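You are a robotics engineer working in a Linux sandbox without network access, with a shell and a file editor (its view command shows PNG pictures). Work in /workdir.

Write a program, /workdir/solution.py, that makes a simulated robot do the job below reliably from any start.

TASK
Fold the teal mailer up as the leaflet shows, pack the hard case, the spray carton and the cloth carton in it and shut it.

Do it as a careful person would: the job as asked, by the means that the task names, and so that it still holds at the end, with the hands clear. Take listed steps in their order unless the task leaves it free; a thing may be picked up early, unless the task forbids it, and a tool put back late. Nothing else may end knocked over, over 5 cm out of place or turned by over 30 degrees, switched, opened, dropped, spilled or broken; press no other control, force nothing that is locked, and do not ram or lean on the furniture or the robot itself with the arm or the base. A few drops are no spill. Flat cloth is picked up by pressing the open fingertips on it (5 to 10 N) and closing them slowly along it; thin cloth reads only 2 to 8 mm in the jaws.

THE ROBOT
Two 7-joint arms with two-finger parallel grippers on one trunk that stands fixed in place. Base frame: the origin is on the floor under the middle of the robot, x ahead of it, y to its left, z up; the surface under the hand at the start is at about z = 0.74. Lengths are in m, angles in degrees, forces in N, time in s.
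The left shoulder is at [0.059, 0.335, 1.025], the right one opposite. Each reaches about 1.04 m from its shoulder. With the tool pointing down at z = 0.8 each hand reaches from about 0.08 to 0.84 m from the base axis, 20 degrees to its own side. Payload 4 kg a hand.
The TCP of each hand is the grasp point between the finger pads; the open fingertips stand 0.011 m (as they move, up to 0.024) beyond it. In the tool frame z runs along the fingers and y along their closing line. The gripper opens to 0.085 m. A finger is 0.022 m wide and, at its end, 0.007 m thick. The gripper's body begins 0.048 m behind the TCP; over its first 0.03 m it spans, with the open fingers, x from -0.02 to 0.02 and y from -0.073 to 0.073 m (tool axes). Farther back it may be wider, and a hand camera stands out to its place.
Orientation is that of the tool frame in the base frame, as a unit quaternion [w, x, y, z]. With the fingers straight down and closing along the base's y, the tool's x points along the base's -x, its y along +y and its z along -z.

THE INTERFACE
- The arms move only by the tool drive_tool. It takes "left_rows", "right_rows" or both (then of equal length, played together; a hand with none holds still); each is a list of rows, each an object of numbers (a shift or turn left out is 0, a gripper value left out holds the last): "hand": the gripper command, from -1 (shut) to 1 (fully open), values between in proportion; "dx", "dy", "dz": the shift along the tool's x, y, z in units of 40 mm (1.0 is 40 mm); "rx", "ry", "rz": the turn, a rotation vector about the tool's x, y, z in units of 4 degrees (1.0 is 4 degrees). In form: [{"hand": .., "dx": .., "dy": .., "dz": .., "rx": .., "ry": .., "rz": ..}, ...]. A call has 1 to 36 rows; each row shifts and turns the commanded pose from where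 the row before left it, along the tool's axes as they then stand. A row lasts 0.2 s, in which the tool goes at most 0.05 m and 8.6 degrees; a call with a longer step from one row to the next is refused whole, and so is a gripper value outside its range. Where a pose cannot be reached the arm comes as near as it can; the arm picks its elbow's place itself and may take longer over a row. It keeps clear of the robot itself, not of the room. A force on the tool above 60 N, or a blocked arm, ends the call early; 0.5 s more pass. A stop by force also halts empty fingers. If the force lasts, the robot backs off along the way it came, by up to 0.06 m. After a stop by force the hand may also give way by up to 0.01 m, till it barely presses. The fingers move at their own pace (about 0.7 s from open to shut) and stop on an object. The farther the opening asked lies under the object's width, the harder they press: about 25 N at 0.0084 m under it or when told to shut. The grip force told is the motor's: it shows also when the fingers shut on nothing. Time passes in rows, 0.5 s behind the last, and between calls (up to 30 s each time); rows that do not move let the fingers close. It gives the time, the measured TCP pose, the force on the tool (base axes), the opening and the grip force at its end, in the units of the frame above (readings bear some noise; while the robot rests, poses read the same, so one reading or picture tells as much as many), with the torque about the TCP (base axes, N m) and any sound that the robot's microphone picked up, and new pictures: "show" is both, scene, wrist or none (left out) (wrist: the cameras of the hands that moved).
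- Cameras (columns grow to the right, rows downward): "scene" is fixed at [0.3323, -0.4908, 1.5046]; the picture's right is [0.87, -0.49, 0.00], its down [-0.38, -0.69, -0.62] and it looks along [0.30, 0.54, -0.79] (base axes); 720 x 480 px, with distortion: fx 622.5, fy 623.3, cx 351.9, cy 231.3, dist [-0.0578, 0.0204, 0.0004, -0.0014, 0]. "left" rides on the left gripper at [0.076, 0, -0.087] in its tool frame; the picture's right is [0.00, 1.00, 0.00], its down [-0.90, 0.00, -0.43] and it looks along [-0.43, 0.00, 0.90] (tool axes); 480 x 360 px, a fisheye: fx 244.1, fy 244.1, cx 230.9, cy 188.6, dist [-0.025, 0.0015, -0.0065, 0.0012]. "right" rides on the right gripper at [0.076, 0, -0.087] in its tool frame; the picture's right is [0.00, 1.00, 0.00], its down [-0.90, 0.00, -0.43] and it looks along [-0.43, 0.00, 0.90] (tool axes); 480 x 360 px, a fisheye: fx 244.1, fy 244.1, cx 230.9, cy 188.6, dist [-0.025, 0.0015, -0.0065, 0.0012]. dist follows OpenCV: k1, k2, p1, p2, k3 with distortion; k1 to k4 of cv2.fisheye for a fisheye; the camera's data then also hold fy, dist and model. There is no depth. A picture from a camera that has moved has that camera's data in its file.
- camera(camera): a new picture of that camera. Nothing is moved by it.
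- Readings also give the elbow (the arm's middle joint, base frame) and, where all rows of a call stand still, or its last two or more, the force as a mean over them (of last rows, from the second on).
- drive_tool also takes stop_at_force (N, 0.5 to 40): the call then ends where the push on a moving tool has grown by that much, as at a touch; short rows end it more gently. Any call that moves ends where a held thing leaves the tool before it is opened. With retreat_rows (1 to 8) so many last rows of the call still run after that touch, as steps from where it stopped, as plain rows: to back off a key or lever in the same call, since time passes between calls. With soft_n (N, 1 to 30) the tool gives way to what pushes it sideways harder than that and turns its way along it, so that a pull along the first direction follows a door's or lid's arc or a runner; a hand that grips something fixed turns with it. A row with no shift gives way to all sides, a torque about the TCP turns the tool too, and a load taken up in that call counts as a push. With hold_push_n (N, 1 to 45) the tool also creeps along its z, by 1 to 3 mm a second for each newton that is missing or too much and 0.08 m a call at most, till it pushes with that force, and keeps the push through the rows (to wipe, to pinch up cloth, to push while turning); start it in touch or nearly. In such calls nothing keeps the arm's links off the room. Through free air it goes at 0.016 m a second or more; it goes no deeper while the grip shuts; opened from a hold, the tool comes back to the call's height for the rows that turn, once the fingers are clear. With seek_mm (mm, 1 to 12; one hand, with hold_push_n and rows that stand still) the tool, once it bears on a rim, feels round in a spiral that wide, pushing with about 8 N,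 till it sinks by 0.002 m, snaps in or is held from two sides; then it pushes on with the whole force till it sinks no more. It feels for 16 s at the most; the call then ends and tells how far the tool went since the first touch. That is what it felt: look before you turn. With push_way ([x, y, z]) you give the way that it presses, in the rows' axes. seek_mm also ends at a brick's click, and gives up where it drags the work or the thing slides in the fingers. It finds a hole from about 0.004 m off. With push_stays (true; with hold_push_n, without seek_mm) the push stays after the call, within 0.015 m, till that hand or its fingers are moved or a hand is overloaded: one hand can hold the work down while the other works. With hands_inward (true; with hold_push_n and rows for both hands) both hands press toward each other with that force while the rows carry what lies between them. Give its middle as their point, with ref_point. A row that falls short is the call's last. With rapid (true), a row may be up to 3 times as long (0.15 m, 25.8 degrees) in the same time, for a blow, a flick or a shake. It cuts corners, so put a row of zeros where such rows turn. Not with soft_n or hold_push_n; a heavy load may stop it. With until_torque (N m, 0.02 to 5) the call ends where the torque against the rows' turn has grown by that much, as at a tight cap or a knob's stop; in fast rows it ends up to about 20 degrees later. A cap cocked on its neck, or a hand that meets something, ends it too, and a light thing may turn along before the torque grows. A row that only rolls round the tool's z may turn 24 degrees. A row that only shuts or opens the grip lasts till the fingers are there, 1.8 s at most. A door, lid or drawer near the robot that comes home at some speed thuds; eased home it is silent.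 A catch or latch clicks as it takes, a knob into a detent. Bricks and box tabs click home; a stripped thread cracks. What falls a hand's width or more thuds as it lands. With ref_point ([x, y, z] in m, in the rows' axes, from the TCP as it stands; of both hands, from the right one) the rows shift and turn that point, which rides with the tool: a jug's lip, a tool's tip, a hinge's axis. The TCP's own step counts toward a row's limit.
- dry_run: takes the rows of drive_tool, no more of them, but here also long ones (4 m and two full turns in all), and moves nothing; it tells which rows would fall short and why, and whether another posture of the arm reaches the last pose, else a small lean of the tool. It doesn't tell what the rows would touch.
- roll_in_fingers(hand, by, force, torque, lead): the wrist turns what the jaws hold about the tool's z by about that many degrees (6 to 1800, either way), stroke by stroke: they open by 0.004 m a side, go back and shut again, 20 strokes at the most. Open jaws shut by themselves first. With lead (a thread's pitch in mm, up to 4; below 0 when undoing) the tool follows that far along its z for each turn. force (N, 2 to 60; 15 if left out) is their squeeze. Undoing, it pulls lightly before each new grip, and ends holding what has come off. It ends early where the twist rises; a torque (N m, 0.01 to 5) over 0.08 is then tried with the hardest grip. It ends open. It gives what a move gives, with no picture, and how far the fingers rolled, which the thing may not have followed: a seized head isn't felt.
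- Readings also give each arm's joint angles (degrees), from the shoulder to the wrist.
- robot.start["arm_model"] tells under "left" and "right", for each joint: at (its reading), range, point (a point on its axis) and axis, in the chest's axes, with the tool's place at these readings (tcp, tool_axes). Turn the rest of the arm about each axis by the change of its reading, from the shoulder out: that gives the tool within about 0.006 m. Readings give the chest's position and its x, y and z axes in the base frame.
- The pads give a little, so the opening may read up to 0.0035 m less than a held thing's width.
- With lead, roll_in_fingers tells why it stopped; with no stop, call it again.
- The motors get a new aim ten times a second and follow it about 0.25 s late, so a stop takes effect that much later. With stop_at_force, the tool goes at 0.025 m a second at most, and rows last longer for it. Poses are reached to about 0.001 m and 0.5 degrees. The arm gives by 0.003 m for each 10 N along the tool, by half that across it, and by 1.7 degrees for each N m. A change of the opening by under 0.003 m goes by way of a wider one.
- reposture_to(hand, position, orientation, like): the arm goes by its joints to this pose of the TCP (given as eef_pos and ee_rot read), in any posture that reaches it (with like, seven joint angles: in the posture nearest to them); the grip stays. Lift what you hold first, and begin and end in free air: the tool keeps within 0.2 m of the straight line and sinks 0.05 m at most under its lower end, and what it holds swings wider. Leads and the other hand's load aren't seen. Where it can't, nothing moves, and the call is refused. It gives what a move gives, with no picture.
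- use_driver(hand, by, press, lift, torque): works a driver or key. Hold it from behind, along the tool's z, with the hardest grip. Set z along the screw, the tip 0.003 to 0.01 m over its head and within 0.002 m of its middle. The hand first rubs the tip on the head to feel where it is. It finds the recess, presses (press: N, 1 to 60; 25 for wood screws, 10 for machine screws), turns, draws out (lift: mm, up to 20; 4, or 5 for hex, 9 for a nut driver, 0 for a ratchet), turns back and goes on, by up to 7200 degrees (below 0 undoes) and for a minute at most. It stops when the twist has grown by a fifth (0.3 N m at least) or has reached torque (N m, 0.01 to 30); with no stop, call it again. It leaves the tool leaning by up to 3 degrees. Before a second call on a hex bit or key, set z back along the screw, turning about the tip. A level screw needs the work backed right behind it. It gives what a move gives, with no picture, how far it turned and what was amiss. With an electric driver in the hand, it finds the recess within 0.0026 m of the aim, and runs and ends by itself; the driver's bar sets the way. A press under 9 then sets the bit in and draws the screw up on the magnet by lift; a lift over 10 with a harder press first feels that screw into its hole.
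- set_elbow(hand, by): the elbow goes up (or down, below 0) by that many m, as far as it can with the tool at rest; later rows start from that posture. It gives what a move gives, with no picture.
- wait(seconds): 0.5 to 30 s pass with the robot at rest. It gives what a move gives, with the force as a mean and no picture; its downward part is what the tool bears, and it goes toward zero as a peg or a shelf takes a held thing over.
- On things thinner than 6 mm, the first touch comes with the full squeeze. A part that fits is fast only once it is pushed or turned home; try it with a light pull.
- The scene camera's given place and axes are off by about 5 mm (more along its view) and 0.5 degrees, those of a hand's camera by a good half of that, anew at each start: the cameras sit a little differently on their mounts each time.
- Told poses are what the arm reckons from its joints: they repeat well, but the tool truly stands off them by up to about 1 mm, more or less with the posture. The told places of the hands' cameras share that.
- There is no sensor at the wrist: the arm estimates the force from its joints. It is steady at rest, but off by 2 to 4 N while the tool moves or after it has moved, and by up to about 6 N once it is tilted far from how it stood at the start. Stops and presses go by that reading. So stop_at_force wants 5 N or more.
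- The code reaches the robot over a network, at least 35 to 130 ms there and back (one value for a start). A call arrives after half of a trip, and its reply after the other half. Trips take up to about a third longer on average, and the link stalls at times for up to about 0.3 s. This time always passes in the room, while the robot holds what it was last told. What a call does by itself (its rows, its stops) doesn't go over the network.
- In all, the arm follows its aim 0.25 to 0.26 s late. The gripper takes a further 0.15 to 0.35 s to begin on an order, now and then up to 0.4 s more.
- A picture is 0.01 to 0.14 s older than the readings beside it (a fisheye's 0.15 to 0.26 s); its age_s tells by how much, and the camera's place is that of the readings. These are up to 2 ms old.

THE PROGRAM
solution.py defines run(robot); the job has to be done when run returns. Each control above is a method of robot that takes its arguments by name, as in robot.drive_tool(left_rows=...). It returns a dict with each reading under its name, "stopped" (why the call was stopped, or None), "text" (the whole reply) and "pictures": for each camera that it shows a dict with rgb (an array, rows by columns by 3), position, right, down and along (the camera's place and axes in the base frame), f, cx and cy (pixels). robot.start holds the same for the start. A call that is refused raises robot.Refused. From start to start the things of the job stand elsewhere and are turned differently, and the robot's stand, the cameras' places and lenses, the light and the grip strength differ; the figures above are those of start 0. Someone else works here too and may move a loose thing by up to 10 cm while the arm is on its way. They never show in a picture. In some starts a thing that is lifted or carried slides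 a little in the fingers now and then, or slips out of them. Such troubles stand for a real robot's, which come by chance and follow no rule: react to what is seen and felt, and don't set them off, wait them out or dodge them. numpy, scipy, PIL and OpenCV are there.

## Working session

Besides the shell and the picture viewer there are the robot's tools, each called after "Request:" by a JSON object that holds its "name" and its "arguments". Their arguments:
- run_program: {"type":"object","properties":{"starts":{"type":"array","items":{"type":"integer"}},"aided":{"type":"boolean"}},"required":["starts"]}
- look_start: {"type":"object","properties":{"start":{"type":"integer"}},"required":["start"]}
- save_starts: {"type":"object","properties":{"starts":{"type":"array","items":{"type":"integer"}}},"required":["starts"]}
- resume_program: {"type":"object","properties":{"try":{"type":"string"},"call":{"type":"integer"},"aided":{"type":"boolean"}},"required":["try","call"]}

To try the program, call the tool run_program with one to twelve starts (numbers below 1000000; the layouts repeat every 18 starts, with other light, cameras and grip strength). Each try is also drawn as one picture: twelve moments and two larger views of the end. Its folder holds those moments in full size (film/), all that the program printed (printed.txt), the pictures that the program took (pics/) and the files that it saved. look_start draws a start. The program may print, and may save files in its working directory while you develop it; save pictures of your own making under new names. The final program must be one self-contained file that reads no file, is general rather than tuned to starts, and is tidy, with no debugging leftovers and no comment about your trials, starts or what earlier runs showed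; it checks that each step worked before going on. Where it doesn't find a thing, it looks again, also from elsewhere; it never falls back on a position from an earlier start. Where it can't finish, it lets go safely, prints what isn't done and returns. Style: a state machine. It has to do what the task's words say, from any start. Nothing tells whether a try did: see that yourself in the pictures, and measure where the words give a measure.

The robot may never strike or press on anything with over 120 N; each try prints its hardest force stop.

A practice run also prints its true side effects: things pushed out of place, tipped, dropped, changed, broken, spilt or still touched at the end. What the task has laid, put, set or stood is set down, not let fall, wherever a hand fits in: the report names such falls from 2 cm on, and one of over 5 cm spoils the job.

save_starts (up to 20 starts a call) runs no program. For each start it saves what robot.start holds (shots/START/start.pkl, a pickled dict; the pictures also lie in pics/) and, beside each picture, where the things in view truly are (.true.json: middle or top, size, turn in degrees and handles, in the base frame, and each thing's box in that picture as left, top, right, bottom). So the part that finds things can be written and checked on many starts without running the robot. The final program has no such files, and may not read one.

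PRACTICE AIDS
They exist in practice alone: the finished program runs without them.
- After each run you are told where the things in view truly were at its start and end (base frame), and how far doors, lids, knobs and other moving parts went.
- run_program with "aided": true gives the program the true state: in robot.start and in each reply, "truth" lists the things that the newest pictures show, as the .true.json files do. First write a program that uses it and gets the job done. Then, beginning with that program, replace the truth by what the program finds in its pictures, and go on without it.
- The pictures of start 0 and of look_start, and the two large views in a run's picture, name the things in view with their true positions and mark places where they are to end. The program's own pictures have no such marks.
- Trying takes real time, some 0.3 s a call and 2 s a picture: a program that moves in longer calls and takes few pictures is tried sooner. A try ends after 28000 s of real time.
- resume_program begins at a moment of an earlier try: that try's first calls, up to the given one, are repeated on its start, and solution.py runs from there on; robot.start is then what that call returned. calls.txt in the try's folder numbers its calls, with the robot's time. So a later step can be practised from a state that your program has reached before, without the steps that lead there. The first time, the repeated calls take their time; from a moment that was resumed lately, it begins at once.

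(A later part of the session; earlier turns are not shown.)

Request:
{"name": "run_program", "arguments": {"starts": [54,56,57,59,60,61,63,65]}}

```text
start 54: the program ran to its end; ended at 964 s after 337 calls; force stops 0; side effects: none; picture: runs/073_start54/film.png
truly, at the start (base frame, m): teal mailer middle [0.573, 0.109, 0.741], turned 72.0 degrees; hard case middle [0.595, 0.381, 0.757], turned -149.0 degrees; teal mailer inside top [0.569, 0.11, 0.743], turned 72.0 degrees; spray carton middle [0.339, -0.098, 0.751], turned 63.0 degrees; cloth carton middle [0.479, -0.204, 0.749], turned -47.0 degrees; teal mailer right lid wing middle [0.443, 0.273, 0.741], turned to 0.0 degrees (shut 90.0, open 0.0); teal mailer right back ear middle [0.53, 0.255, 0.741], turned to 0.0 degrees (shut 90.0, open 0.0); teal mailer lid middle [0.407, 0.164, 0.741], turned to -0.0 degrees (shut 90.0, open 0.0); teal mailer back wall middle [0.489, 0.137, 0.741], turned to -0.0 degrees (shut 90.0, open 0.0); teal mailer left inner wall middle [0.509, -0.085, 0.741], turned to 0.0 degrees (shut 90.0, open 0.0); teal mailer right outer wall middle [0.616, 0.237, 0.741], turned to -0.0 degrees (shut 90.0, open 0.0); teal mailer right wall top middle [0.626, 0.27, 0.741], turned to 0.0 degrees (shut 90.0, open 0.0); teal mailer left wall top middle [0.52, -0.052, 0.741], turned to 0.0 degrees (shut 90.0, open 0.0); teal mailer right inner wall middle [0.637, 0.303, 0.741], turned to 0.0 degrees (shut 90.0, open 0.0); teal mailer tuck flap middle [0.329, 0.19, 0.741], turned to -0.0 degrees (shut 90.0, open 0.0); teal mailer left outer wall middle [0.531, -0.019, 0.741], turned to -0.0 degrees (shut 90.0, open 0.0)
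truly, at the end (base frame, m): teal mailer right wall top middle [0.451, -0.118, 0.805], turned to 89.5 degrees (shut 90.0, open 0.0); teal mailer left wall top middle [0.461, 0.082, 0.804], turned to 90.8 degrees (shut 90.0, open 0.0); teal mailer right lid wing middle [0.453, -0.109, 0.779], turned to 93.2 degrees (shut 90.0, open 0.0); teal mailer right outer wall middle [0.451, -0.122, 0.773], turned to 89.6 degrees (shut 90.0, open 0.0); teal mailer right inner wall middle [0.452, -0.115, 0.774], turned to 89.8 degrees (shut 90.0, open 0.0); teal mailer left lid wing middle [0.462, 0.073, 0.779], turned to 91.5 degrees (shut 90.0, open 0.0); teal mailer left outer wall middle [0.461, 0.085, 0.773], turned to 89.6 degrees (shut 90.0, open 0.0); teal mailer left inner wall middle [0.461, 0.078, 0.773], turned to 88.6 degrees (shut 90.0, open 0.0); teal mailer lid middle [0.456, -0.018, 0.802], turned to 91.2 degrees (shut 90.0, open 0.0); teal mailer front wall middle [0.399, -0.016, 0.773], turned to 89.1 degrees (shut 90.0, open 0.0); teal mailer tuck flap middle [0.402, -0.016, 0.772], turned to 88.4 degrees (shut 90.0, open 0.0); hand nut middle [0.523, -0.49, 0.878], turned -90.0 degrees; teal mailer back wall middle [0.512, -0.021, 0.773], turned to 91.2 degrees (shut 90.0, open 0.0); clamp flange middle [0.523, -0.49, 0.859], turned -90.0 degrees; worn wheel middle [0.578, -0.345, 0.754], turned -50.0 degrees; new wheel middle [0.523, -0.49, 0.84], turned -90.0 degrees
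truly, parts that move: teal mailer right lid wing turns from 90 (shut) to 0 (open) degrees: 0 at the start, 0 to 157.2 on the way, 93.2 at the end; teal mailer right back ear turns from 90 (shut) to 0 (open) degrees: 0 at the start, -77.4 to 153.6 on the way, 89.5 at the end; teal mailer lid turns from 90 (shut) to 0 (open) degrees: -0 at the start, -60.6 to 91.2 on the way, 91.2 at the end; teal mailer back wall turns from 90 (shut) to 0 (open) degrees: -0 at the start, -0.5 to 162 on the way, 91.2 at the end; teal mailer left inner wall turns from 90 (shut) to 0 (open) degrees: 0 at the start, -0.3 to 98.6 on the way, 88.6 at the end; teal mailer right outer wall turns from 90 (shut) to 0 (open) degrees: -0 at the start, -0 to 90.4 on the way, 89.6 at the end; teal mailer right wall top turns from 90 (shut) to 0 (open) degrees: 0 at the start, 0 to 99.2 on the way, 89.5 at the end; teal mailer left wall top turns from 90 (shut) to 0 (open) degrees: 0 at the start, -0.6 to 98.2 on the way, 90.8 at the end
Trouble while packing the hard case: the fingers met something on their way to the hard case
The mailer is folded, packed and shut.

start 56: the program ran to its end; ended at 869 s after 305 calls; force stops 0; side effects: none; picture: runs/073_start56/film.png
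truly, at the start (base frame, m): teal mailer middle [0.383, 0.068, 0.741], turned -86.0 degrees; hard case middle [0.608, 0.383, 0.757], turned -149.0 degrees; teal mailer inside top [0.387, 0.068, 0.743], turned -86.0 degrees; spray carton middle [0.363, -0.259, 0.751], turned 55.0 degrees; cloth carton middle [0.557, -0.214, 0.749], turned 37.0 degrees; teal mailer left lid wing middle [0.55, 0.194, 0.741], turned to 0.0 degrees (shut 90.0, open 0.0); teal mailer left back ear middle [0.462, 0.198, 0.741], turned to 0.0 degrees (shut 90.0, open 0.0); teal mailer left inner wall middle [0.37, 0.272, 0.741], turned to 0.0 degrees (shut 90.0, open 0.0); teal mailer left wall top middle [0.372, 0.238, 0.741], turned to 0.0 degrees (shut 90.0, open 0.0); hand nut middle [0.523, -0.49, 0.878], turned -90.0 degrees; teal mailer left outer wall middle [0.375, 0.203, 0.741], turned to -0.0 degrees (shut 90.0, open 0.0); clamp flange middle [0.523, -0.49, 0.859], turned -90.0 degrees; worn wheel middle [0.578, -0.345, 0.754], turned -50.0 degrees; teal mailer right inner wall middle [0.396, -0.135, 0.741], turned to 0.0 degrees (shut 90.0, open 0.0); teal mailer lid middle [0.557, 0.079, 0.741], turned to -0.0 degrees (shut 90.0, open 0.0); new wheel middle [0.523, -0.49, 0.84], turned -90.0 degrees
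truly, at the end (base frame, m): teal mailer right wall top middle [0.457, -0.118, 0.804], turned to 90.5 degrees (shut 90.0, open 0.0); teal mailer left wall top middle [0.46, 0.083, 0.805], turned to 90.3 degrees (shut 90.0, open 0.0); teal mailer right lid wing middle [0.458, -0.11, 0.779], turned to 89.5 degrees (shut 90.0, open 0.0); teal mailer right outer wall middle [0.457, -0.121, 0.773], turned to 89.6 degrees (shut 90.0, open 0.0); teal mailer left outer wall middle [0.461, 0.086, 0.773], turned to 89.6 degrees (shut 90.0, open 0.0); teal mailer left lid wing middle [0.461, 0.073, 0.779], turned to 94.2 degrees (shut 90.0, open 0.0); teal mailer right inner wall middle [0.457, -0.114, 0.773], turned to 88.8 degrees (shut 90.0, open 0.0); teal mailer left inner wall middle [0.46, 0.079, 0.773], turned to 89.1 degrees (shut 90.0, open 0.0); teal mailer lid middle [0.459, -0.017, 0.802], turned to 91.2 degrees (shut 90.0, open 0.0); teal mailer front wall middle [0.402, -0.016, 0.773], turned to 89.2 degrees (shut 90.0, open 0.0); teal mailer tuck flap middle [0.405, -0.016, 0.772], turned to 88.4 degrees (shut 90.0, open 0.0); hand nut middle [0.523, -0.49, 0.878], turned -90.0 degrees; clamp flange middle [0.523, -0.49, 0.859], turned -90.0 degrees; teal mailer back wall middle [0.514, -0.018, 0.773], turned to 91.2 degrees (shut 90.0, open 0.0); worn wheel middle [0.578, -0.345, 0.754], turned -50.0 degrees; new wheel middle [0.523, -0.49, 0.84], turned -90.0 degrees
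truly, parts that move: teal mailer left lid wing turns from 90 (shut) to 0 (open) degrees: 0 at the start, 0 to 159.3 on the way, 94.2 at the end; teal mailer left back ear turns from 90 (shut) to 0 (open) degrees: 0 at the start, -77.6 to 155.2 on the way, 89.5 at the end; teal mailer left inner wall turns from 90 (shut) to 0 (open) degrees: 0 at the start, 0 to 99.4 on the way, 89.1 at the end; teal mailer left wall top turns from 90 (shut) to 0 (open) degrees: 0 at the start, -0.6 to 99.1 on the way, 90.3 at the end; teal mailer left outer wall turns from 90 (shut) to 0 (open) degrees: -0 at the start, -1.8 to 90.4 on the way, 89.6 at the end; teal mailer right inner wall turns from 90 (shut) to 0 (open) degrees: 0 at the start, 0 to 98.9 on the way, 88.8 at the end; teal mailer lid turns from 90 (shut) to 0 (open) degrees: -0 at the start, -60.5 to 91.3 on the way, 91.2 at the end; teal mailer right wall top turns from 90 (shut) to 0 (open) degrees: 0 at the start, 0 to 99.1 on the way, 90.5 at the end
The mailer is folded, packed and shut.

start 57: the program ran to its end; ended at 846 s after 288 calls; force stops 0; side effects: none; picture: runs/073_start57/film.png
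truly, at the start (base frame, m): teal mailer middle [0.494, 0.117, 0.741], turned -51.0 degrees; hard case middle [0.627, 0.423, 0.757], turned 153.0 degrees; teal mailer inside top [0.497, 0.119, 0.743], turned -51.0 degrees; spray carton middle [0.616, -0.168, 0.751], turned -138.0 degrees; cloth carton middle [0.486, -0.202, 0.749], turned 77.0 degrees; teal mailer left back ear middle [0.482, 0.269, 0.741], turned to 0.0 degrees (shut 90.0, open 0.0); teal mailer left outer wall middle [0.408, 0.222, 0.741], turned to -0.0 degrees (shut 90.0, open 0.0); teal mailer left wall top middle [0.386, 0.249, 0.741], turned to -0.0 degrees (shut 90.0, open 0.0); teal mailer left lid wing middle [0.557, 0.317, 0.741], turned to 0.0 degrees (shut 90.0, open 0.0); teal mailer left inner wall middle [0.365, 0.275, 0.741], turned to 0.0 degrees (shut 90.0, open 0.0); teal mailer back wall middle [0.562, 0.173, 0.741], turned to -0.0 degrees (shut 90.0, open 0.0); hand nut middle [0.573, -0.44, 0.878], turned -90.0 degrees; teal mailer lid middle [0.629, 0.227, 0.741], turned to -0.0 degrees (shut 90.0, open 0.0); clamp flange middle [0.573, -0.44, 0.859], turned -90.0 degrees; teal mailer left front ear middle [0.348, 0.159, 0.741], turned to -0.0 degrees (shut 90.0, open 0.0); worn wheel middle [0.628, -0.295, 0.754], turned -50.0 degrees
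truly, at the end (base frame, m): teal mailer right wall top middle [0.45, -0.103, 0.805], turned to 88.4 degrees (shut 90.0, open 0.0); teal mailer left wall top middle [0.46, 0.097, 0.805], turned to 89.9 degrees (shut 90.0, open 0.0); teal mailer right lid wing middle [0.451, -0.094, 0.779], turned to 91.5 degrees (shut 90.0, open 0.0); teal mailer right outer wall middle [0.449, -0.106, 0.773], turned to 89.6 degrees (shut 90.0, open 0.0); teal mailer right inner wall middle [0.45, -0.099, 0.774], turned to 90.9 degrees (shut 90.0, open 0.0); teal mailer left lid wing middle [0.46, 0.088, 0.779], turned to 91.8 degrees (shut 90.0, open 0.0); teal mailer left outer wall middle [0.46, 0.101, 0.773], turned to 89.6 degrees (shut 90.0, open 0.0); teal mailer left inner wall middle [0.46, 0.093, 0.774], turned to 89.5 degrees (shut 90.0, open 0.0); teal mailer lid middle [0.455, -0.003, 0.802], turned to 91.2 degrees (shut 90.0, open 0.0); hand nut middle [0.573, -0.44, 0.878], turned -90.0 degrees; teal mailer front wall middle [0.398, 0.0, 0.773], turned to 89.1 degrees (shut 90.0, open 0.0); teal mailer tuck flap middle [0.401, 0.0, 0.772], turned to 88.4 degrees (shut 90.0, open 0.0); clamp flange middle [0.573, -0.44, 0.859], turned -90.0 degrees; teal mailer back wall middle [0.511, -0.006, 0.773], turned to 91.2 degrees (shut 90.0, open 0.0); new wheel middle [0.573, -0.44, 0.84], turned -90.0 degrees; polishing wheel middle [0.573, -0.44, 0.812], turned -90.0 degrees
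truly, parts that move: teal mailer left back ear turns from 90 (shut) to 0 (open) degrees: 0 at the start, -77 to 157.9 on the way, 90.2 at the end; teal mailer left outer wall turns from 90 (shut) to 0 (open) degrees: -0 at the start, -2.6 to 90.4 on the way, 89.6 at the end; teal mailer left wall top turns from 90 (shut) to 0 (open) degrees: -0 at the start, -0.8 to 99.3 on the way, 89.9 at the end; teal mailer left lid wing turns from 90 (shut) to 0 (open) degrees: 0 at the start, 0 to 160.3 on the way, 91.8 at the end; teal mailer left inner wall turns from 90 (shut) to 0 (open) degrees: 0 at the start, -0.4 to 100.1 on the way, 89.5 at the end; teal mailer back wall turns from 90 (shut) to 0 (open) degrees: -0 at the start, -0.5 to 161.8 on the way, 91.2 at the end; teal mailer lid turns from 90 (shut) to 0 (open) degrees: -0 at the start, -60.6 to 91.3 on the way, 91.2 at the end; teal mailer left front ear turns from 90 (shut) to 0 (open) degrees: -0 at the start, -0 to 147.8 on the way, 89.5 at the end
The mailer is folded, packed and shut.

start 59: the program ran to its end; ended at 895 s after 305 calls; force stops 0; side effects: none; picture: runs/073_start59/film.png
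truly, at the start (base frame, m): teal mailer middle [0.579, 0.064, 0.741], turned -109.0 degrees; hard case middle [0.646, 0.355, 0.757], turned 3.0 degrees; teal mailer inside top [0.583, 0.063, 0.743], turned -109.0 degrees; spray carton middle [0.446, -0.168, 0.751], turned -41.0 degrees; cloth carton middle [0.551, -0.232, 0.749], turned -42.0 degrees; teal mailer left front ear middle [0.538, 0.211, 0.741], turned to -0.0 degrees (shut 90.0, open 0.0); teal mailer front wall middle [0.496, 0.093, 0.741], turned to 0.0 degrees (shut 90.0, open 0.0); teal mailer left outer wall middle [0.623, 0.192, 0.741], turned to -0.0 degrees (shut 90.0, open 0.0); teal mailer left wall top middle [0.635, 0.225, 0.741], turned to 0.0 degrees (shut 90.0, open 0.0); teal mailer left inner wall middle [0.646, 0.257, 0.741], turned to 0.0 degrees (shut 90.0, open 0.0); teal mailer right inner wall middle [0.513, -0.129, 0.741], turned to 0.0 degrees (shut 90.0, open 0.0); teal mailer right wall top middle [0.524, -0.096, 0.741], turned to 0.0 degrees (shut 90.0, open 0.0); teal mailer right front ear middle [0.457, -0.026, 0.741], turned to -0.0 degrees (shut 90.0, open 0.0); teal mailer right outer wall middle [0.535, -0.063, 0.741], turned to -0.0 degrees (shut 90.0, open 0.0); teal mailer left back ear middle [0.702, 0.154, 0.741], turned to 0.0 degrees (shut 90.0, open 0.0); teal mailer back wall middle [0.663, 0.035, 0.741], turned to -0.0 degrees (shut 90.0, open 0.0)
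truly, at the end (base frame, m): teal mailer right wall top middle [0.474, -0.119, 0.805], turned to 89.5 degrees (shut 90.0, open 0.0); teal mailer left wall top middle [0.482, 0.081, 0.804], turned to 91.2 degrees (shut 90.0, open 0.0); teal mailer right lid wing middle [0.475, -0.11, 0.779], turned to 92.5 degrees (shut 90.0, open 0.0); teal mailer right outer wall middle [0.474, -0.122, 0.773], turned to 89.6 degrees (shut 90.0, open 0.0); teal mailer right inner wall middle [0.474, -0.115, 0.774], turned to 89.8 degrees (shut 90.0, open 0.0); teal mailer left lid wing middle [0.482, 0.073, 0.779], turned to 89.8 degrees (shut 90.0, open 0.0); teal mailer left outer wall middle [0.482, 0.085, 0.773], turned to 89.6 degrees (shut 90.0, open 0.0); teal mailer left inner wall middle [0.482, 0.077, 0.773], turned to 88.2 degrees (shut 90.0, open 0.0); teal mailer lid middle [0.478, -0.019, 0.802], turned to 91.2 degrees (shut 90.0, open 0.0); teal mailer front wall middle [0.421, -0.017, 0.773], turned to 89.1 degrees (shut 90.0, open 0.0); teal mailer tuck flap middle [0.424, -0.017, 0.772], turned to 88.4 degrees (shut 90.0, open 0.0); teal mailer back wall middle [0.534, -0.021, 0.773], turned to 91.2 degrees (shut 90.0, open 0.0); hand nut middle [0.623, -0.49, 0.878], turned -90.0 degrees; clamp flange middle [0.623, -0.49, 0.859], turned -90.0 degrees; new wheel middle [0.623, -0.49, 0.84], turned -90.0 degrees; worn wheel middle [0.678, -0.345, 0.754], turned -50.0 degrees
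truly, parts that move: teal mailer left front ear turns from 90 (shut) to 0 (open) degrees: -0 at the start, -0 to 152.3 on the way, 89.5 at the end; teal mailer front wall turns from 90 (shut) to 0 (open) degrees: 0 at the start, -3.1 to 89.8 on the way, 89.1 at the end; teal mailer left outer wall turns from 90 (shut) to 0 (open) degrees: -0 at the start, -1.2 to 90.4 on the way, 89.6 at the end; teal mailer left wall top turns from 90 (shut) to 0 (open) degrees: 0 at the start, -0.6 to 98.6 on the way, 91.2 at the end; teal mailer left inner wall turns from 90 (shut) to 0 (open) degrees: 0 at the start, 0 to 98.8 on the way, 88.2 at the end; teal mailer right inner wall turns from 90 (shut) to 0 (open) degrees: 0 at the start, 0 to 99.4 on the way, 89.8 at the end; teal mailer right wall top turns from 90 (shut) to 0 (open) degrees: 0 at the start, 0 to 99.2 on the way, 89.5 at the end; teal mailer right front ear turns from 90 (shut) to 0 (open) degrees: -0 at the start, -1.3 to 152.8 on the way, 89.5 at the end
Trouble while laying the blank straight: the spray carton is not in the fingers
The mailer is folded, packed and shut.

start 60: the program ran to its end; ended at 843 s after 288 calls; force stops 0; side effects: none; picture: runs/073_start60/film.png
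truly, at the start (base frame, m): teal mailer middle [0.55, -0.012, 0.741], turned -74.0 degrees; hard case middle [0.498, 0.383, 0.757], turned 43.0 degrees; teal mailer inside top [0.554, -0.01, 0.743], turned -74.0 degrees; spray carton middle [0.504, -0.275, 0.751], turned 76.0 degrees; cloth carton middle [0.727, -0.183, 0.749], turned -158.0 degrees; teal mailer left inner wall middle [0.492, 0.184, 0.741], turned to 0.0 degrees (shut 90.0, open 0.0); teal mailer left wall top middle [0.502, 0.151, 0.741], turned to 0.0 degrees (shut 90.0, open 0.0); teal mailer left outer wall middle [0.512, 0.118, 0.741], turned to -0.0 degrees (shut 90.0, open 0.0); teal mailer left back ear middle [0.598, 0.133, 0.741], turned to 0.0 degrees (shut 90.0, open 0.0); teal mailer left front ear middle [0.431, 0.084, 0.741], turned to -0.0 degrees (shut 90.0, open 0.0); hand nut middle [0.623, -0.49, 0.878], turned -90.0 degrees; teal mailer right front ear middle [0.502, -0.156, 0.741], turned to -0.0 degrees (shut 90.0, open 0.0); teal mailer right inner wall middle [0.608, -0.207, 0.741], turned to 0.0 degrees (shut 90.0, open 0.0); clamp flange middle [0.623, -0.49, 0.859], turned -90.0 degrees; teal mailer right wall top middle [0.598, -0.175, 0.741], turned to 0.0 degrees (shut 90.0, open 0.0); teal mailer left lid wing middle [0.685, 0.148, 0.741], turned to 0.0 degrees (shut 90.0, open 0.0)
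truly, at the end (base frame, m): teal mailer right wall top middle [0.476, -0.117, 0.805], turned to 89.0 degrees (shut 90.0, open 0.0); teal mailer left wall top middle [0.484, 0.084, 0.805], turned to 89.7 degrees (shut 90.0, open 0.0); teal mailer right lid wing middle [0.477, -0.107, 0.779], turned to 92.9 degrees (shut 90.0, open 0.0); teal mailer right outer wall middle [0.476, -0.12, 0.773], turned to 89.6 degrees (shut 90.0, open 0.0); teal mailer right inner wall middle [0.476, -0.113, 0.774], turned to 90.3 degrees (shut 90.0, open 0.0); teal mailer left lid wing middle [0.485, 0.074, 0.779], turned to 93.1 degrees (shut 90.0, open 0.0); teal mailer left outer wall middle [0.484, 0.087, 0.773], turned to 89.6 degrees (shut 90.0, open 0.0); teal mailer left inner wall middle [0.484, 0.08, 0.774], turned to 89.6 degrees (shut 90.0, open 0.0); teal mailer lid middle [0.48, -0.016, 0.802], turned to 91.2 degrees (shut 90.0, open 0.0); teal mailer front wall middle [0.423, -0.014, 0.773], turned to 89.2 degrees (shut 90.0, open 0.0); teal mailer tuck flap middle [0.426, -0.014, 0.772], turned to 88.4 degrees (shut 90.0, open 0.0); teal mailer back wall middle [0.536, -0.019, 0.773], turned to 91.2 degrees (shut 90.0, open 0.0); hand nut middle [0.623, -0.49, 0.878], turned -90.0 degrees; clamp flange middle [0.623, -0.49, 0.859], turned -90.0 degrees; new wheel middle [0.623, -0.49, 0.84], turned -90.0 degrees; worn wheel middle [0.678, -0.345, 0.754], turned -50.0 degrees
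truly, parts that move: teal mailer left inner wall turns from 90 (shut) to 0 (open) degrees: 0 at the start, 0 to 99.6 on the way, 89.6 at the end; teal mailer left wall top turns from 90 (shut) to 0 (open) degrees: 0 at the start, -0.7 to 99.2 on the way, 89.7 at the end; teal mailer left outer wall turns from 90 (shut) to 0 (open) degrees: -0 at the start, -1.8 to 90.4 on the way, 89.6 at the end; teal mailer left back ear turns from 90 (shut) to 0 (open) degrees: 0 at the start, -77.7 to 157 on the way, 89.5 at the end; teal mailer left front ear turns from 90 (shut) to 0 (open) degrees: -0 at the start, -0 to 151.9 on the way, 89.5 at the end; teal mailer right front ear turns from 90 (shut) to 0 (open) degrees: -0 at the start, -0.8 to 153.6 on the way, 89.5 at the end; teal mailer right inner wall turns from 90 (shut) to 0 (open) degrees: 0 at the start, 0 to 99.1 on the way, 90.3 at the end; teal mailer right wall top turns from 90 (shut) to 0 (open) degrees: 0 at the start, 0 to 99.2 on the way, 89 at the end
The mailer is folded, packed and shut.

start 61: the program ran to its end; ended at 939 s after 321 calls; force stops 0; side effects: none; picture: runs/073_start61/film.png
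truly, at the start (base frame, m): teal mailer middle [0.473, 0.089, 0.741], turned -112.0 degrees; hard case middle [0.426, 0.403, 0.757], turned 154.0 degrees; teal mailer inside top [0.477, 0.087, 0.743], turned -112.0 degrees; spray carton middle [0.365, -0.214, 0.751], turned -115.0 degrees; cloth carton middle [0.684, -0.164, 0.749], turned 111.0 degrees; teal mailer left inner wall middle [0.548, 0.279, 0.741], turned to 0.0 degrees (shut 90.0, open 0.0); teal mailer left wall top middle [0.536, 0.247, 0.741], turned to 0.0 degrees (shut 90.0, open 0.0); teal mailer right inner wall middle [0.399, -0.101, 0.741], turned to 0.0 degrees (shut 90.0, open 0.0); teal mailer right wall top middle [0.411, -0.069, 0.741], turned to 0.0 degrees (shut 90.0, open 0.0); teal mailer left outer wall middle [0.523, 0.214, 0.741], turned to -0.0 degrees (shut 90.0, open 0.0); teal mailer right outer wall middle [0.424, -0.037, 0.741], turned to -0.0 degrees (shut 90.0, open 0.0); teal mailer right back ear middle [0.508, -0.059, 0.741], turned to 0.0 degrees (shut 90.0, open 0.0); teal mailer left front ear middle [0.439, 0.237, 0.741], turned to -0.0 degrees (shut 90.0, open 0.0); teal mailer left back ear middle [0.6, 0.173, 0.741], turned to 0.0 degrees (shut 90.0, open 0.0); teal mailer right lid wing middle [0.594, -0.083, 0.741], turned to 0.0 degrees (shut 90.0, open 0.0); teal mailer right front ear middle [0.347, 0.004, 0.741], turned to -0.0 degrees (shut 90.0, open 0.0)
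truly, at the end (base frame, m): teal mailer right wall top middle [0.456, -0.116, 0.805], turned to 90.2 degrees (shut 90.0, open 0.0); teal mailer left wall top middle [0.461, 0.084, 0.804], turned to 92.1 degrees (shut 90.0, open 0.0); teal mailer right outer wall middle [0.456, -0.119, 0.773], turned to 89.6 degrees (shut 90.0, open 0.0); teal mailer right lid wing middle [0.457, -0.106, 0.779], turned to 93.3 degrees (shut 90.0, open 0.0); teal mailer left lid wing middle [0.462, 0.075, 0.779], turned to 91.7 degrees (shut 90.0, open 0.0); teal mailer left outer wall middle [0.461, 0.088, 0.773], turned to 89.6 degrees (shut 90.0, open 0.0); teal mailer right inner wall middle [0.456, -0.112, 0.773], turned to 89.1 degrees (shut 90.0, open 0.0); teal mailer left inner wall middle [0.461, 0.081, 0.773], turned to 87.3 degrees (shut 90.0, open 0.0); teal mailer lid middle [0.459, -0.016, 0.802], turned to 91.2 degrees (shut 90.0, open 0.0); teal mailer front wall middle [0.402, -0.014, 0.773], turned to 89.1 degrees (shut 90.0, open 0.0); teal mailer tuck flap middle [0.405, -0.015, 0.772], turned to 88.4 degrees (shut 90.0, open 0.0); hand nut middle [0.523, -0.49, 0.878], turned -90.0 degrees; clamp flange middle [0.523, -0.49, 0.859], turned -90.0 degrees; teal mailer back wall middle [0.514, -0.017, 0.773], turned to 91.2 degrees (shut 90.0, open 0.0); worn wheel middle [0.578, -0.345, 0.754], turned -50.0 degrees; new wheel middle [0.523, -0.49, 0.84], turned -90.0 degrees
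truly, parts that move: teal mailer left inner wall turns from 90 (shut) to 0 (open) degrees: 0 at the start, 0 to 100.2 on the way, 87.3 at the end; teal mailer left wall top turns from 90 (shut) to 0 (open) degrees: 0 at the start, -0.6 to 99.1 on the way, 92.1 at the end; teal mailer right inner wall turns from 90 (shut) to 0 (open) degrees: 0 at the start, 0 to 99.7 on the way, 89.1 at the end; teal mailer right wall top turns from 90 (shut) to 0 (open) degrees: 0 at the start, 0 to 99.1 on the way, 90.2 at the end; teal mailer left outer wall turns from 90 (shut) to 0 (open) degrees: -0 at the start, -2 to 90.4 on the way, 89.6 at the end; teal mailer right outer wall turns from 90 (shut) to 0 (open) degrees: -0 at the start, -0 to 90.4 on the way, 89.6 at the end; teal mailer right back ear turns from 90 (shut) to 0 (open) degrees: 0 at the start, -77.3 to 154 on the way, 89.5 at the end; teal mailer left front ear turns from 90 (shut) to 0 (open) degrees: -0 at the start, -0 to 152.2 on the way, 89.5 at the end
Trouble while packing the hard case: the hard case is not in the fingers
The mailer is folded, packed and shut.

start 63: the program ran to its end; ended at 972 s after 331 calls; force stops 0; side effects: none; picture: runs/073_start63/film.png
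truly, at the start (base frame, m): teal mailer middle [0.539, 0.206, 0.741], turned -159.0 degrees; hard case middle [0.519, 0.518, 0.757], turned 21.0 degrees; teal mailer inside top [0.541, 0.202, 0.743], turned -159.0 degrees; spray carton middle [0.483, -0.116, 0.751], turned -82.0 degrees; cloth carton middle [0.494, -0.236, 0.749], turned 20.0 degrees; teal mailer right lid wing middle [0.494, 0.001, 0.741], turned to 0.0 degrees (shut 90.0, open 0.0); teal mailer tuck flap middle [0.631, -0.035, 0.741], turned to -0.0 degrees (shut 90.0, open 0.0); teal mailer lid middle [0.601, 0.043, 0.741], turned to -0.0 degrees (shut 90.0, open 0.0); worn wheel middle [0.628, -0.245, 0.754], turned -50.0 degrees; teal mailer front wall middle [0.508, 0.288, 0.741], turned to 0.0 degrees (shut 90.0, open 0.0); teal mailer right back ear middle [0.453, 0.08, 0.741], turned to 0.0 degrees (shut 90.0, open 0.0); hand nut middle [0.573, -0.39, 0.878], turned -90.0 degrees; teal mailer right front ear middle [0.392, 0.242, 0.741], turned to -0.0 degrees (shut 90.0, open 0.0); clamp flange middle [0.573, -0.39, 0.859], turned -90.0 degrees; new wheel middle [0.573, -0.39, 0.84], turned -90.0 degrees; teal mailer back wall middle [0.571, 0.123, 0.741], turned to -0.0 degrees (shut 90.0, open 0.0)
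truly, at the end (base frame, m): teal mailer right wall top middle [0.449, -0.1, 0.805], turned to 88.8 degrees (shut 90.0, open 0.0); teal mailer left wall top middle [0.463, 0.1, 0.805], turned to 88.5 degrees (shut 90.0, open 0.0); teal mailer right lid wing middle [0.45, -0.092, 0.779], turned to 90.2 degrees (shut 90.0, open 0.0); teal mailer right outer wall middle [0.449, -0.104, 0.773], turned to 89.6 degrees (shut 90.0, open 0.0); teal mailer right inner wall middle [0.449, -0.096, 0.774], turned to 90.6 degrees (shut 90.0, open 0.0); teal mailer left outer wall middle [0.463, 0.103, 0.773], turned to 89.6 degrees (shut 90.0, open 0.0); teal mailer left lid wing middle [0.463, 0.091, 0.779], turned to 92.0 degrees (shut 90.0, open 0.0); teal mailer left inner wall middle [0.463, 0.096, 0.774], turned to 90.9 degrees (shut 90.0, open 0.0); teal mailer lid middle [0.456, 0.0, 0.802], turned to 91.2 degrees (shut 90.0, open 0.0); hand nut middle [0.573, -0.39, 0.878], turned -90.0 degrees; clamp flange middle [0.573, -0.39, 0.859], turned -90.0 degrees; teal mailer front wall middle [0.399, 0.004, 0.773], turned to 89.2 degrees (shut 90.0, open 0.0); teal mailer tuck flap middle [0.402, 0.004, 0.772], turned to 88.4 degrees (shut 90.0, open 0.0); new wheel middle [0.573, -0.39, 0.84], turned -90.0 degrees; teal mailer back wall middle [0.512, -0.004, 0.773], turned to 91.2 degrees (shut 90.0, open 0.0); polishing wheel middle [0.573, -0.39, 0.812], turned -90.0 degrees
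truly, parts that move: teal mailer right lid wing turns from 90 (shut) to 0 (open) degrees: 0 at the start, 0 to 152.3 on the way, 90.2 at the end; teal mailer tuck flap turns from 90 (shut) to 0 (open) degrees: -0 at the start, -0 to 122.9 on the way, 88.4 at the end; teal mailer lid turns from 90 (shut) to 0 (open) degrees: -0 at the start, -60.9 to 91.2 on the way, 91.2 at the end; teal mailer front wall turns from 90 (shut) to 0 (open) degrees: 0 at the start, -3.5 to 89.6 on the way, 89.2 at the end; teal mailer right back ear turns from 90 (shut) to 0 (open) degrees: 0 at the start, -77 to 155.1 on the way, 89.5 at the end; teal mailer right front ear turns from 90 (shut) to 0 (open) degrees: -0 at the start, -1.1 to 152.8 on the way, 89.5 at the end; teal mailer back wall turns from 90 (shut) to 0 (open) degrees: -0 at the start, -0.5 to 161.8 on the way, 91.2 at the end; teal mailer left front ear turns from 90 (shut) to 0 (open) degrees: -0 at the start, -0 to 153.4 on the way, 89.5 at the end
Trouble while laying the blank straight: the spray carton is not in the fingers
Trouble while packing the hard case: stopped in row 9 (left hand): the held thing left the tool; the commanded pose is now the measured one
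The mailer is folded, packed and shut.

start 65: the program ran to its end; ended at 883 s after 288 calls; force stops 0; side effects: none; picture: runs/073_start65/film.png
truly, at the start (base frame, m): teal mailer middle [0.516, 0.104, 0.741], turned -63.0 degrees; hard case middle [0.606, 0.43, 0.757], turned 59.0 degrees; teal mailer inside top [0.52, 0.106, 0.743], turned -63.0 degrees; spray carton middle [0.443, -0.209, 0.751], turned 22.0 degrees; cloth carton middle [0.707, -0.139, 0.749], turned 101.0 degrees; teal mailer left inner wall middle [0.423, 0.286, 0.741], turned to 0.0 degrees (shut 90.0, open 0.0); teal mailer left wall top middle [0.439, 0.255, 0.741], turned to 0.0 degrees (shut 90.0, open 0.0); teal mailer left back ear middle [0.536, 0.255, 0.741], turned to 0.0 degrees (shut 90.0, open 0.0); teal mailer left outer wall middle [0.455, 0.224, 0.741], turned to -0.0 degrees (shut 90.0, open 0.0); teal mailer left lid wing middle [0.619, 0.287, 0.741], turned to 0.0 degrees (shut 90.0, open 0.0); teal mailer left front ear middle [0.382, 0.176, 0.741], turned to -0.0 degrees (shut 90.0, open 0.0); teal mailer right front ear middle [0.496, -0.046, 0.741], turned to -0.0 degrees (shut 90.0, open 0.0); teal mailer back wall middle [0.595, 0.145, 0.741], turned to -0.0 degrees (shut 90.0, open 0.0); teal mailer lid middle [0.671, 0.184, 0.741], turned to -0.0 degrees (shut 90.0, open 0.0); teal mailer right wall top middle [0.594, -0.047, 0.741], turned to 0.0 degrees (shut 90.0, open 0.0); teal mailer right inner wall middle [0.61, -0.077, 0.741], turned to 0.0 degrees (shut 90.0, open 0.0)
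truly, at the end (base frame, m): teal mailer right wall top middle [0.458, -0.1, 0.805], turned to 89.8 degrees (shut 90.0, open 0.0); teal mailer left wall top middle [0.463, 0.1, 0.804], turned to 90.6 degrees (shut 90.0, open 0.0); teal mailer right outer wall middle [0.458, -0.104, 0.773], turned to 89.6 degrees (shut 90.0, open 0.0); teal mailer right lid wing middle [0.459, -0.091, 0.779], turned to 93.5 degrees (shut 90.0, open 0.0); teal mailer left lid wing middle [0.464, 0.091, 0.779], turned to 92.2 degrees (shut 90.0, open 0.0); teal mailer left outer wall middle [0.463, 0.103, 0.773], turned to 89.6 degrees (shut 90.0, open 0.0); teal mailer right inner wall middle [0.458, -0.096, 0.774], turned to 89.5 degrees (shut 90.0, open 0.0); teal mailer left inner wall middle [0.463, 0.096, 0.773], turned to 88.7 degrees (shut 90.0, open 0.0); teal mailer lid middle [0.461, 0.0, 0.802], turned to 91.2 degrees (shut 90.0, open 0.0); hand nut middle [0.573, -0.44, 0.878], turned -90.0 degrees; teal mailer front wall middle [0.404, 0.001, 0.773], turned to 89.2 degrees (shut 90.0, open 0.0); teal mailer tuck flap middle [0.407, 0.001, 0.772], turned to 88.4 degrees (shut 90.0, open 0.0); clamp flange middle [0.573, -0.44, 0.859], turned -90.0 degrees; teal mailer back wall middle [0.517, -0.002, 0.773], turned to 91.2 degrees (shut 90.0, open 0.0); new wheel middle [0.573, -0.44, 0.84], turned -90.0 degrees; polishing wheel middle [0.573, -0.44, 0.812], turned -90.0 degrees
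truly, parts that move: teal mailer left inner wall turns from 90 (shut) to 0 (open) degrees: 0 at the start, 0 to 100.1 on the way, 88.7 at the end; teal mailer left wall top turns from 90 (shut) to 0 (open) degrees: 0 at the start, -0.8 to 99 on the way, 90.6 at the end; teal mailer left back ear turns from 90 (shut) to 0 (open) degrees: 0 at the start, -77.2 to 158.5 on the way, 89.6 at the end; teal mailer left outer wall turns from 90 (shut) to 0 (open) degrees: -0 at the start, -1.8 to 90.4 on the way, 89.6 at the end; teal mailer left lid wing turns from 90 (shut) to 0 (open) degrees: 0 at the start, 0 to 159.3 on the way, 92.2 at the end; teal mailer left front ear turns from 90 (shut) to 0 (open) degrees: -0 at the start, -0 to 152.2 on the way, 89.5 at the end; teal mailer right front ear turns from 90 (shut) to 0 (open) degrees: -0 at the start, -1.7 to 152.5 on the way, 89.5 at the end; teal mailer back wall turns from 90 (shut) to 0 (open) degrees: -0 at the start, -0.5 to 161.9 on the way, 91.2 at the end
The mailer is folded, packed and shut.
```

```bash
cd /workdir && cp -r src dev/src_073 && ls && ls runs | tail -20 && wc -l src/*.py && cat build.py
```

```text
build.py
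dev
pics
runs
shots
solution.py
src
start0
tr.py
068_start32
069_start32
070_start22
070_start28
070_start34
070_start35
070_start37
070_start44
070_start49
070_start50
071_start50
072_start44
073_start54
073_start56
073_start57
073_start59
073_start60
073_start61
073_start63
073_start65
  325 src/p0_core.py
  105 src/p1_model.py
  245 src/p2_sight.py
  679 src/p3_moves.py
  257 src/p4_states.py
 1611 total
"""build.py [final] [help] [first=N] [last=N] [resume=runs/X/lookNN.pkz] [x=code] -> solution.py"""
import sys,glob,pickle,zlib
src=''.join(open(f).read() for f in sorted(glob.glob('/workdir/src/p*.py')))
o=dict((a.split('=',1)+[1])[:2] for a in sys.argv[1:])
if 'final' in o:
    src=''.join(l for l in src.splitlines(True) if not l.rstrip().endswith('#D')).replace("cost, posture = self.plan(hand, aim, *later)","_, posture = self.plan(hand, aim, *later)")
else:
    R=None
    if 'resume' in o:
        d=pickle.loads(zlib.decompress(open(o['resume'],'rb').read())); T=d['truth']; sh={k:float(v) for k,v in d['prior'].items()}
        sh.update({n:t['now'] for n,t in T.items() if 'now' in t and n in sh})
        R=(*map(float,d['room']),d['holder'],{h:m.tolist() for h,m in d['mounts'].items()},sh,{n:(1000*t['centre'][0],1000*t['centre'][1],t['yaw']) for n,t in T.items() if n.endswith(('case','carton'))})
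    src+=open('/workdir/dev/harness.py').read()+'LOUD=%r;'%('loud' in o)+'PATIENCE=%s;'%o.get('tries',2)+'HELP=%r;FIRST=%d;LAST=%d;RESUME=%r;EXTRA=%r\n'%('help' in o,int(o.get('first',0)),int(o.get('last',99)),R,[o['x']] if 'x' in o else [])
open(o.get('out','/workdir/solution.py'),'w').write(src)
```

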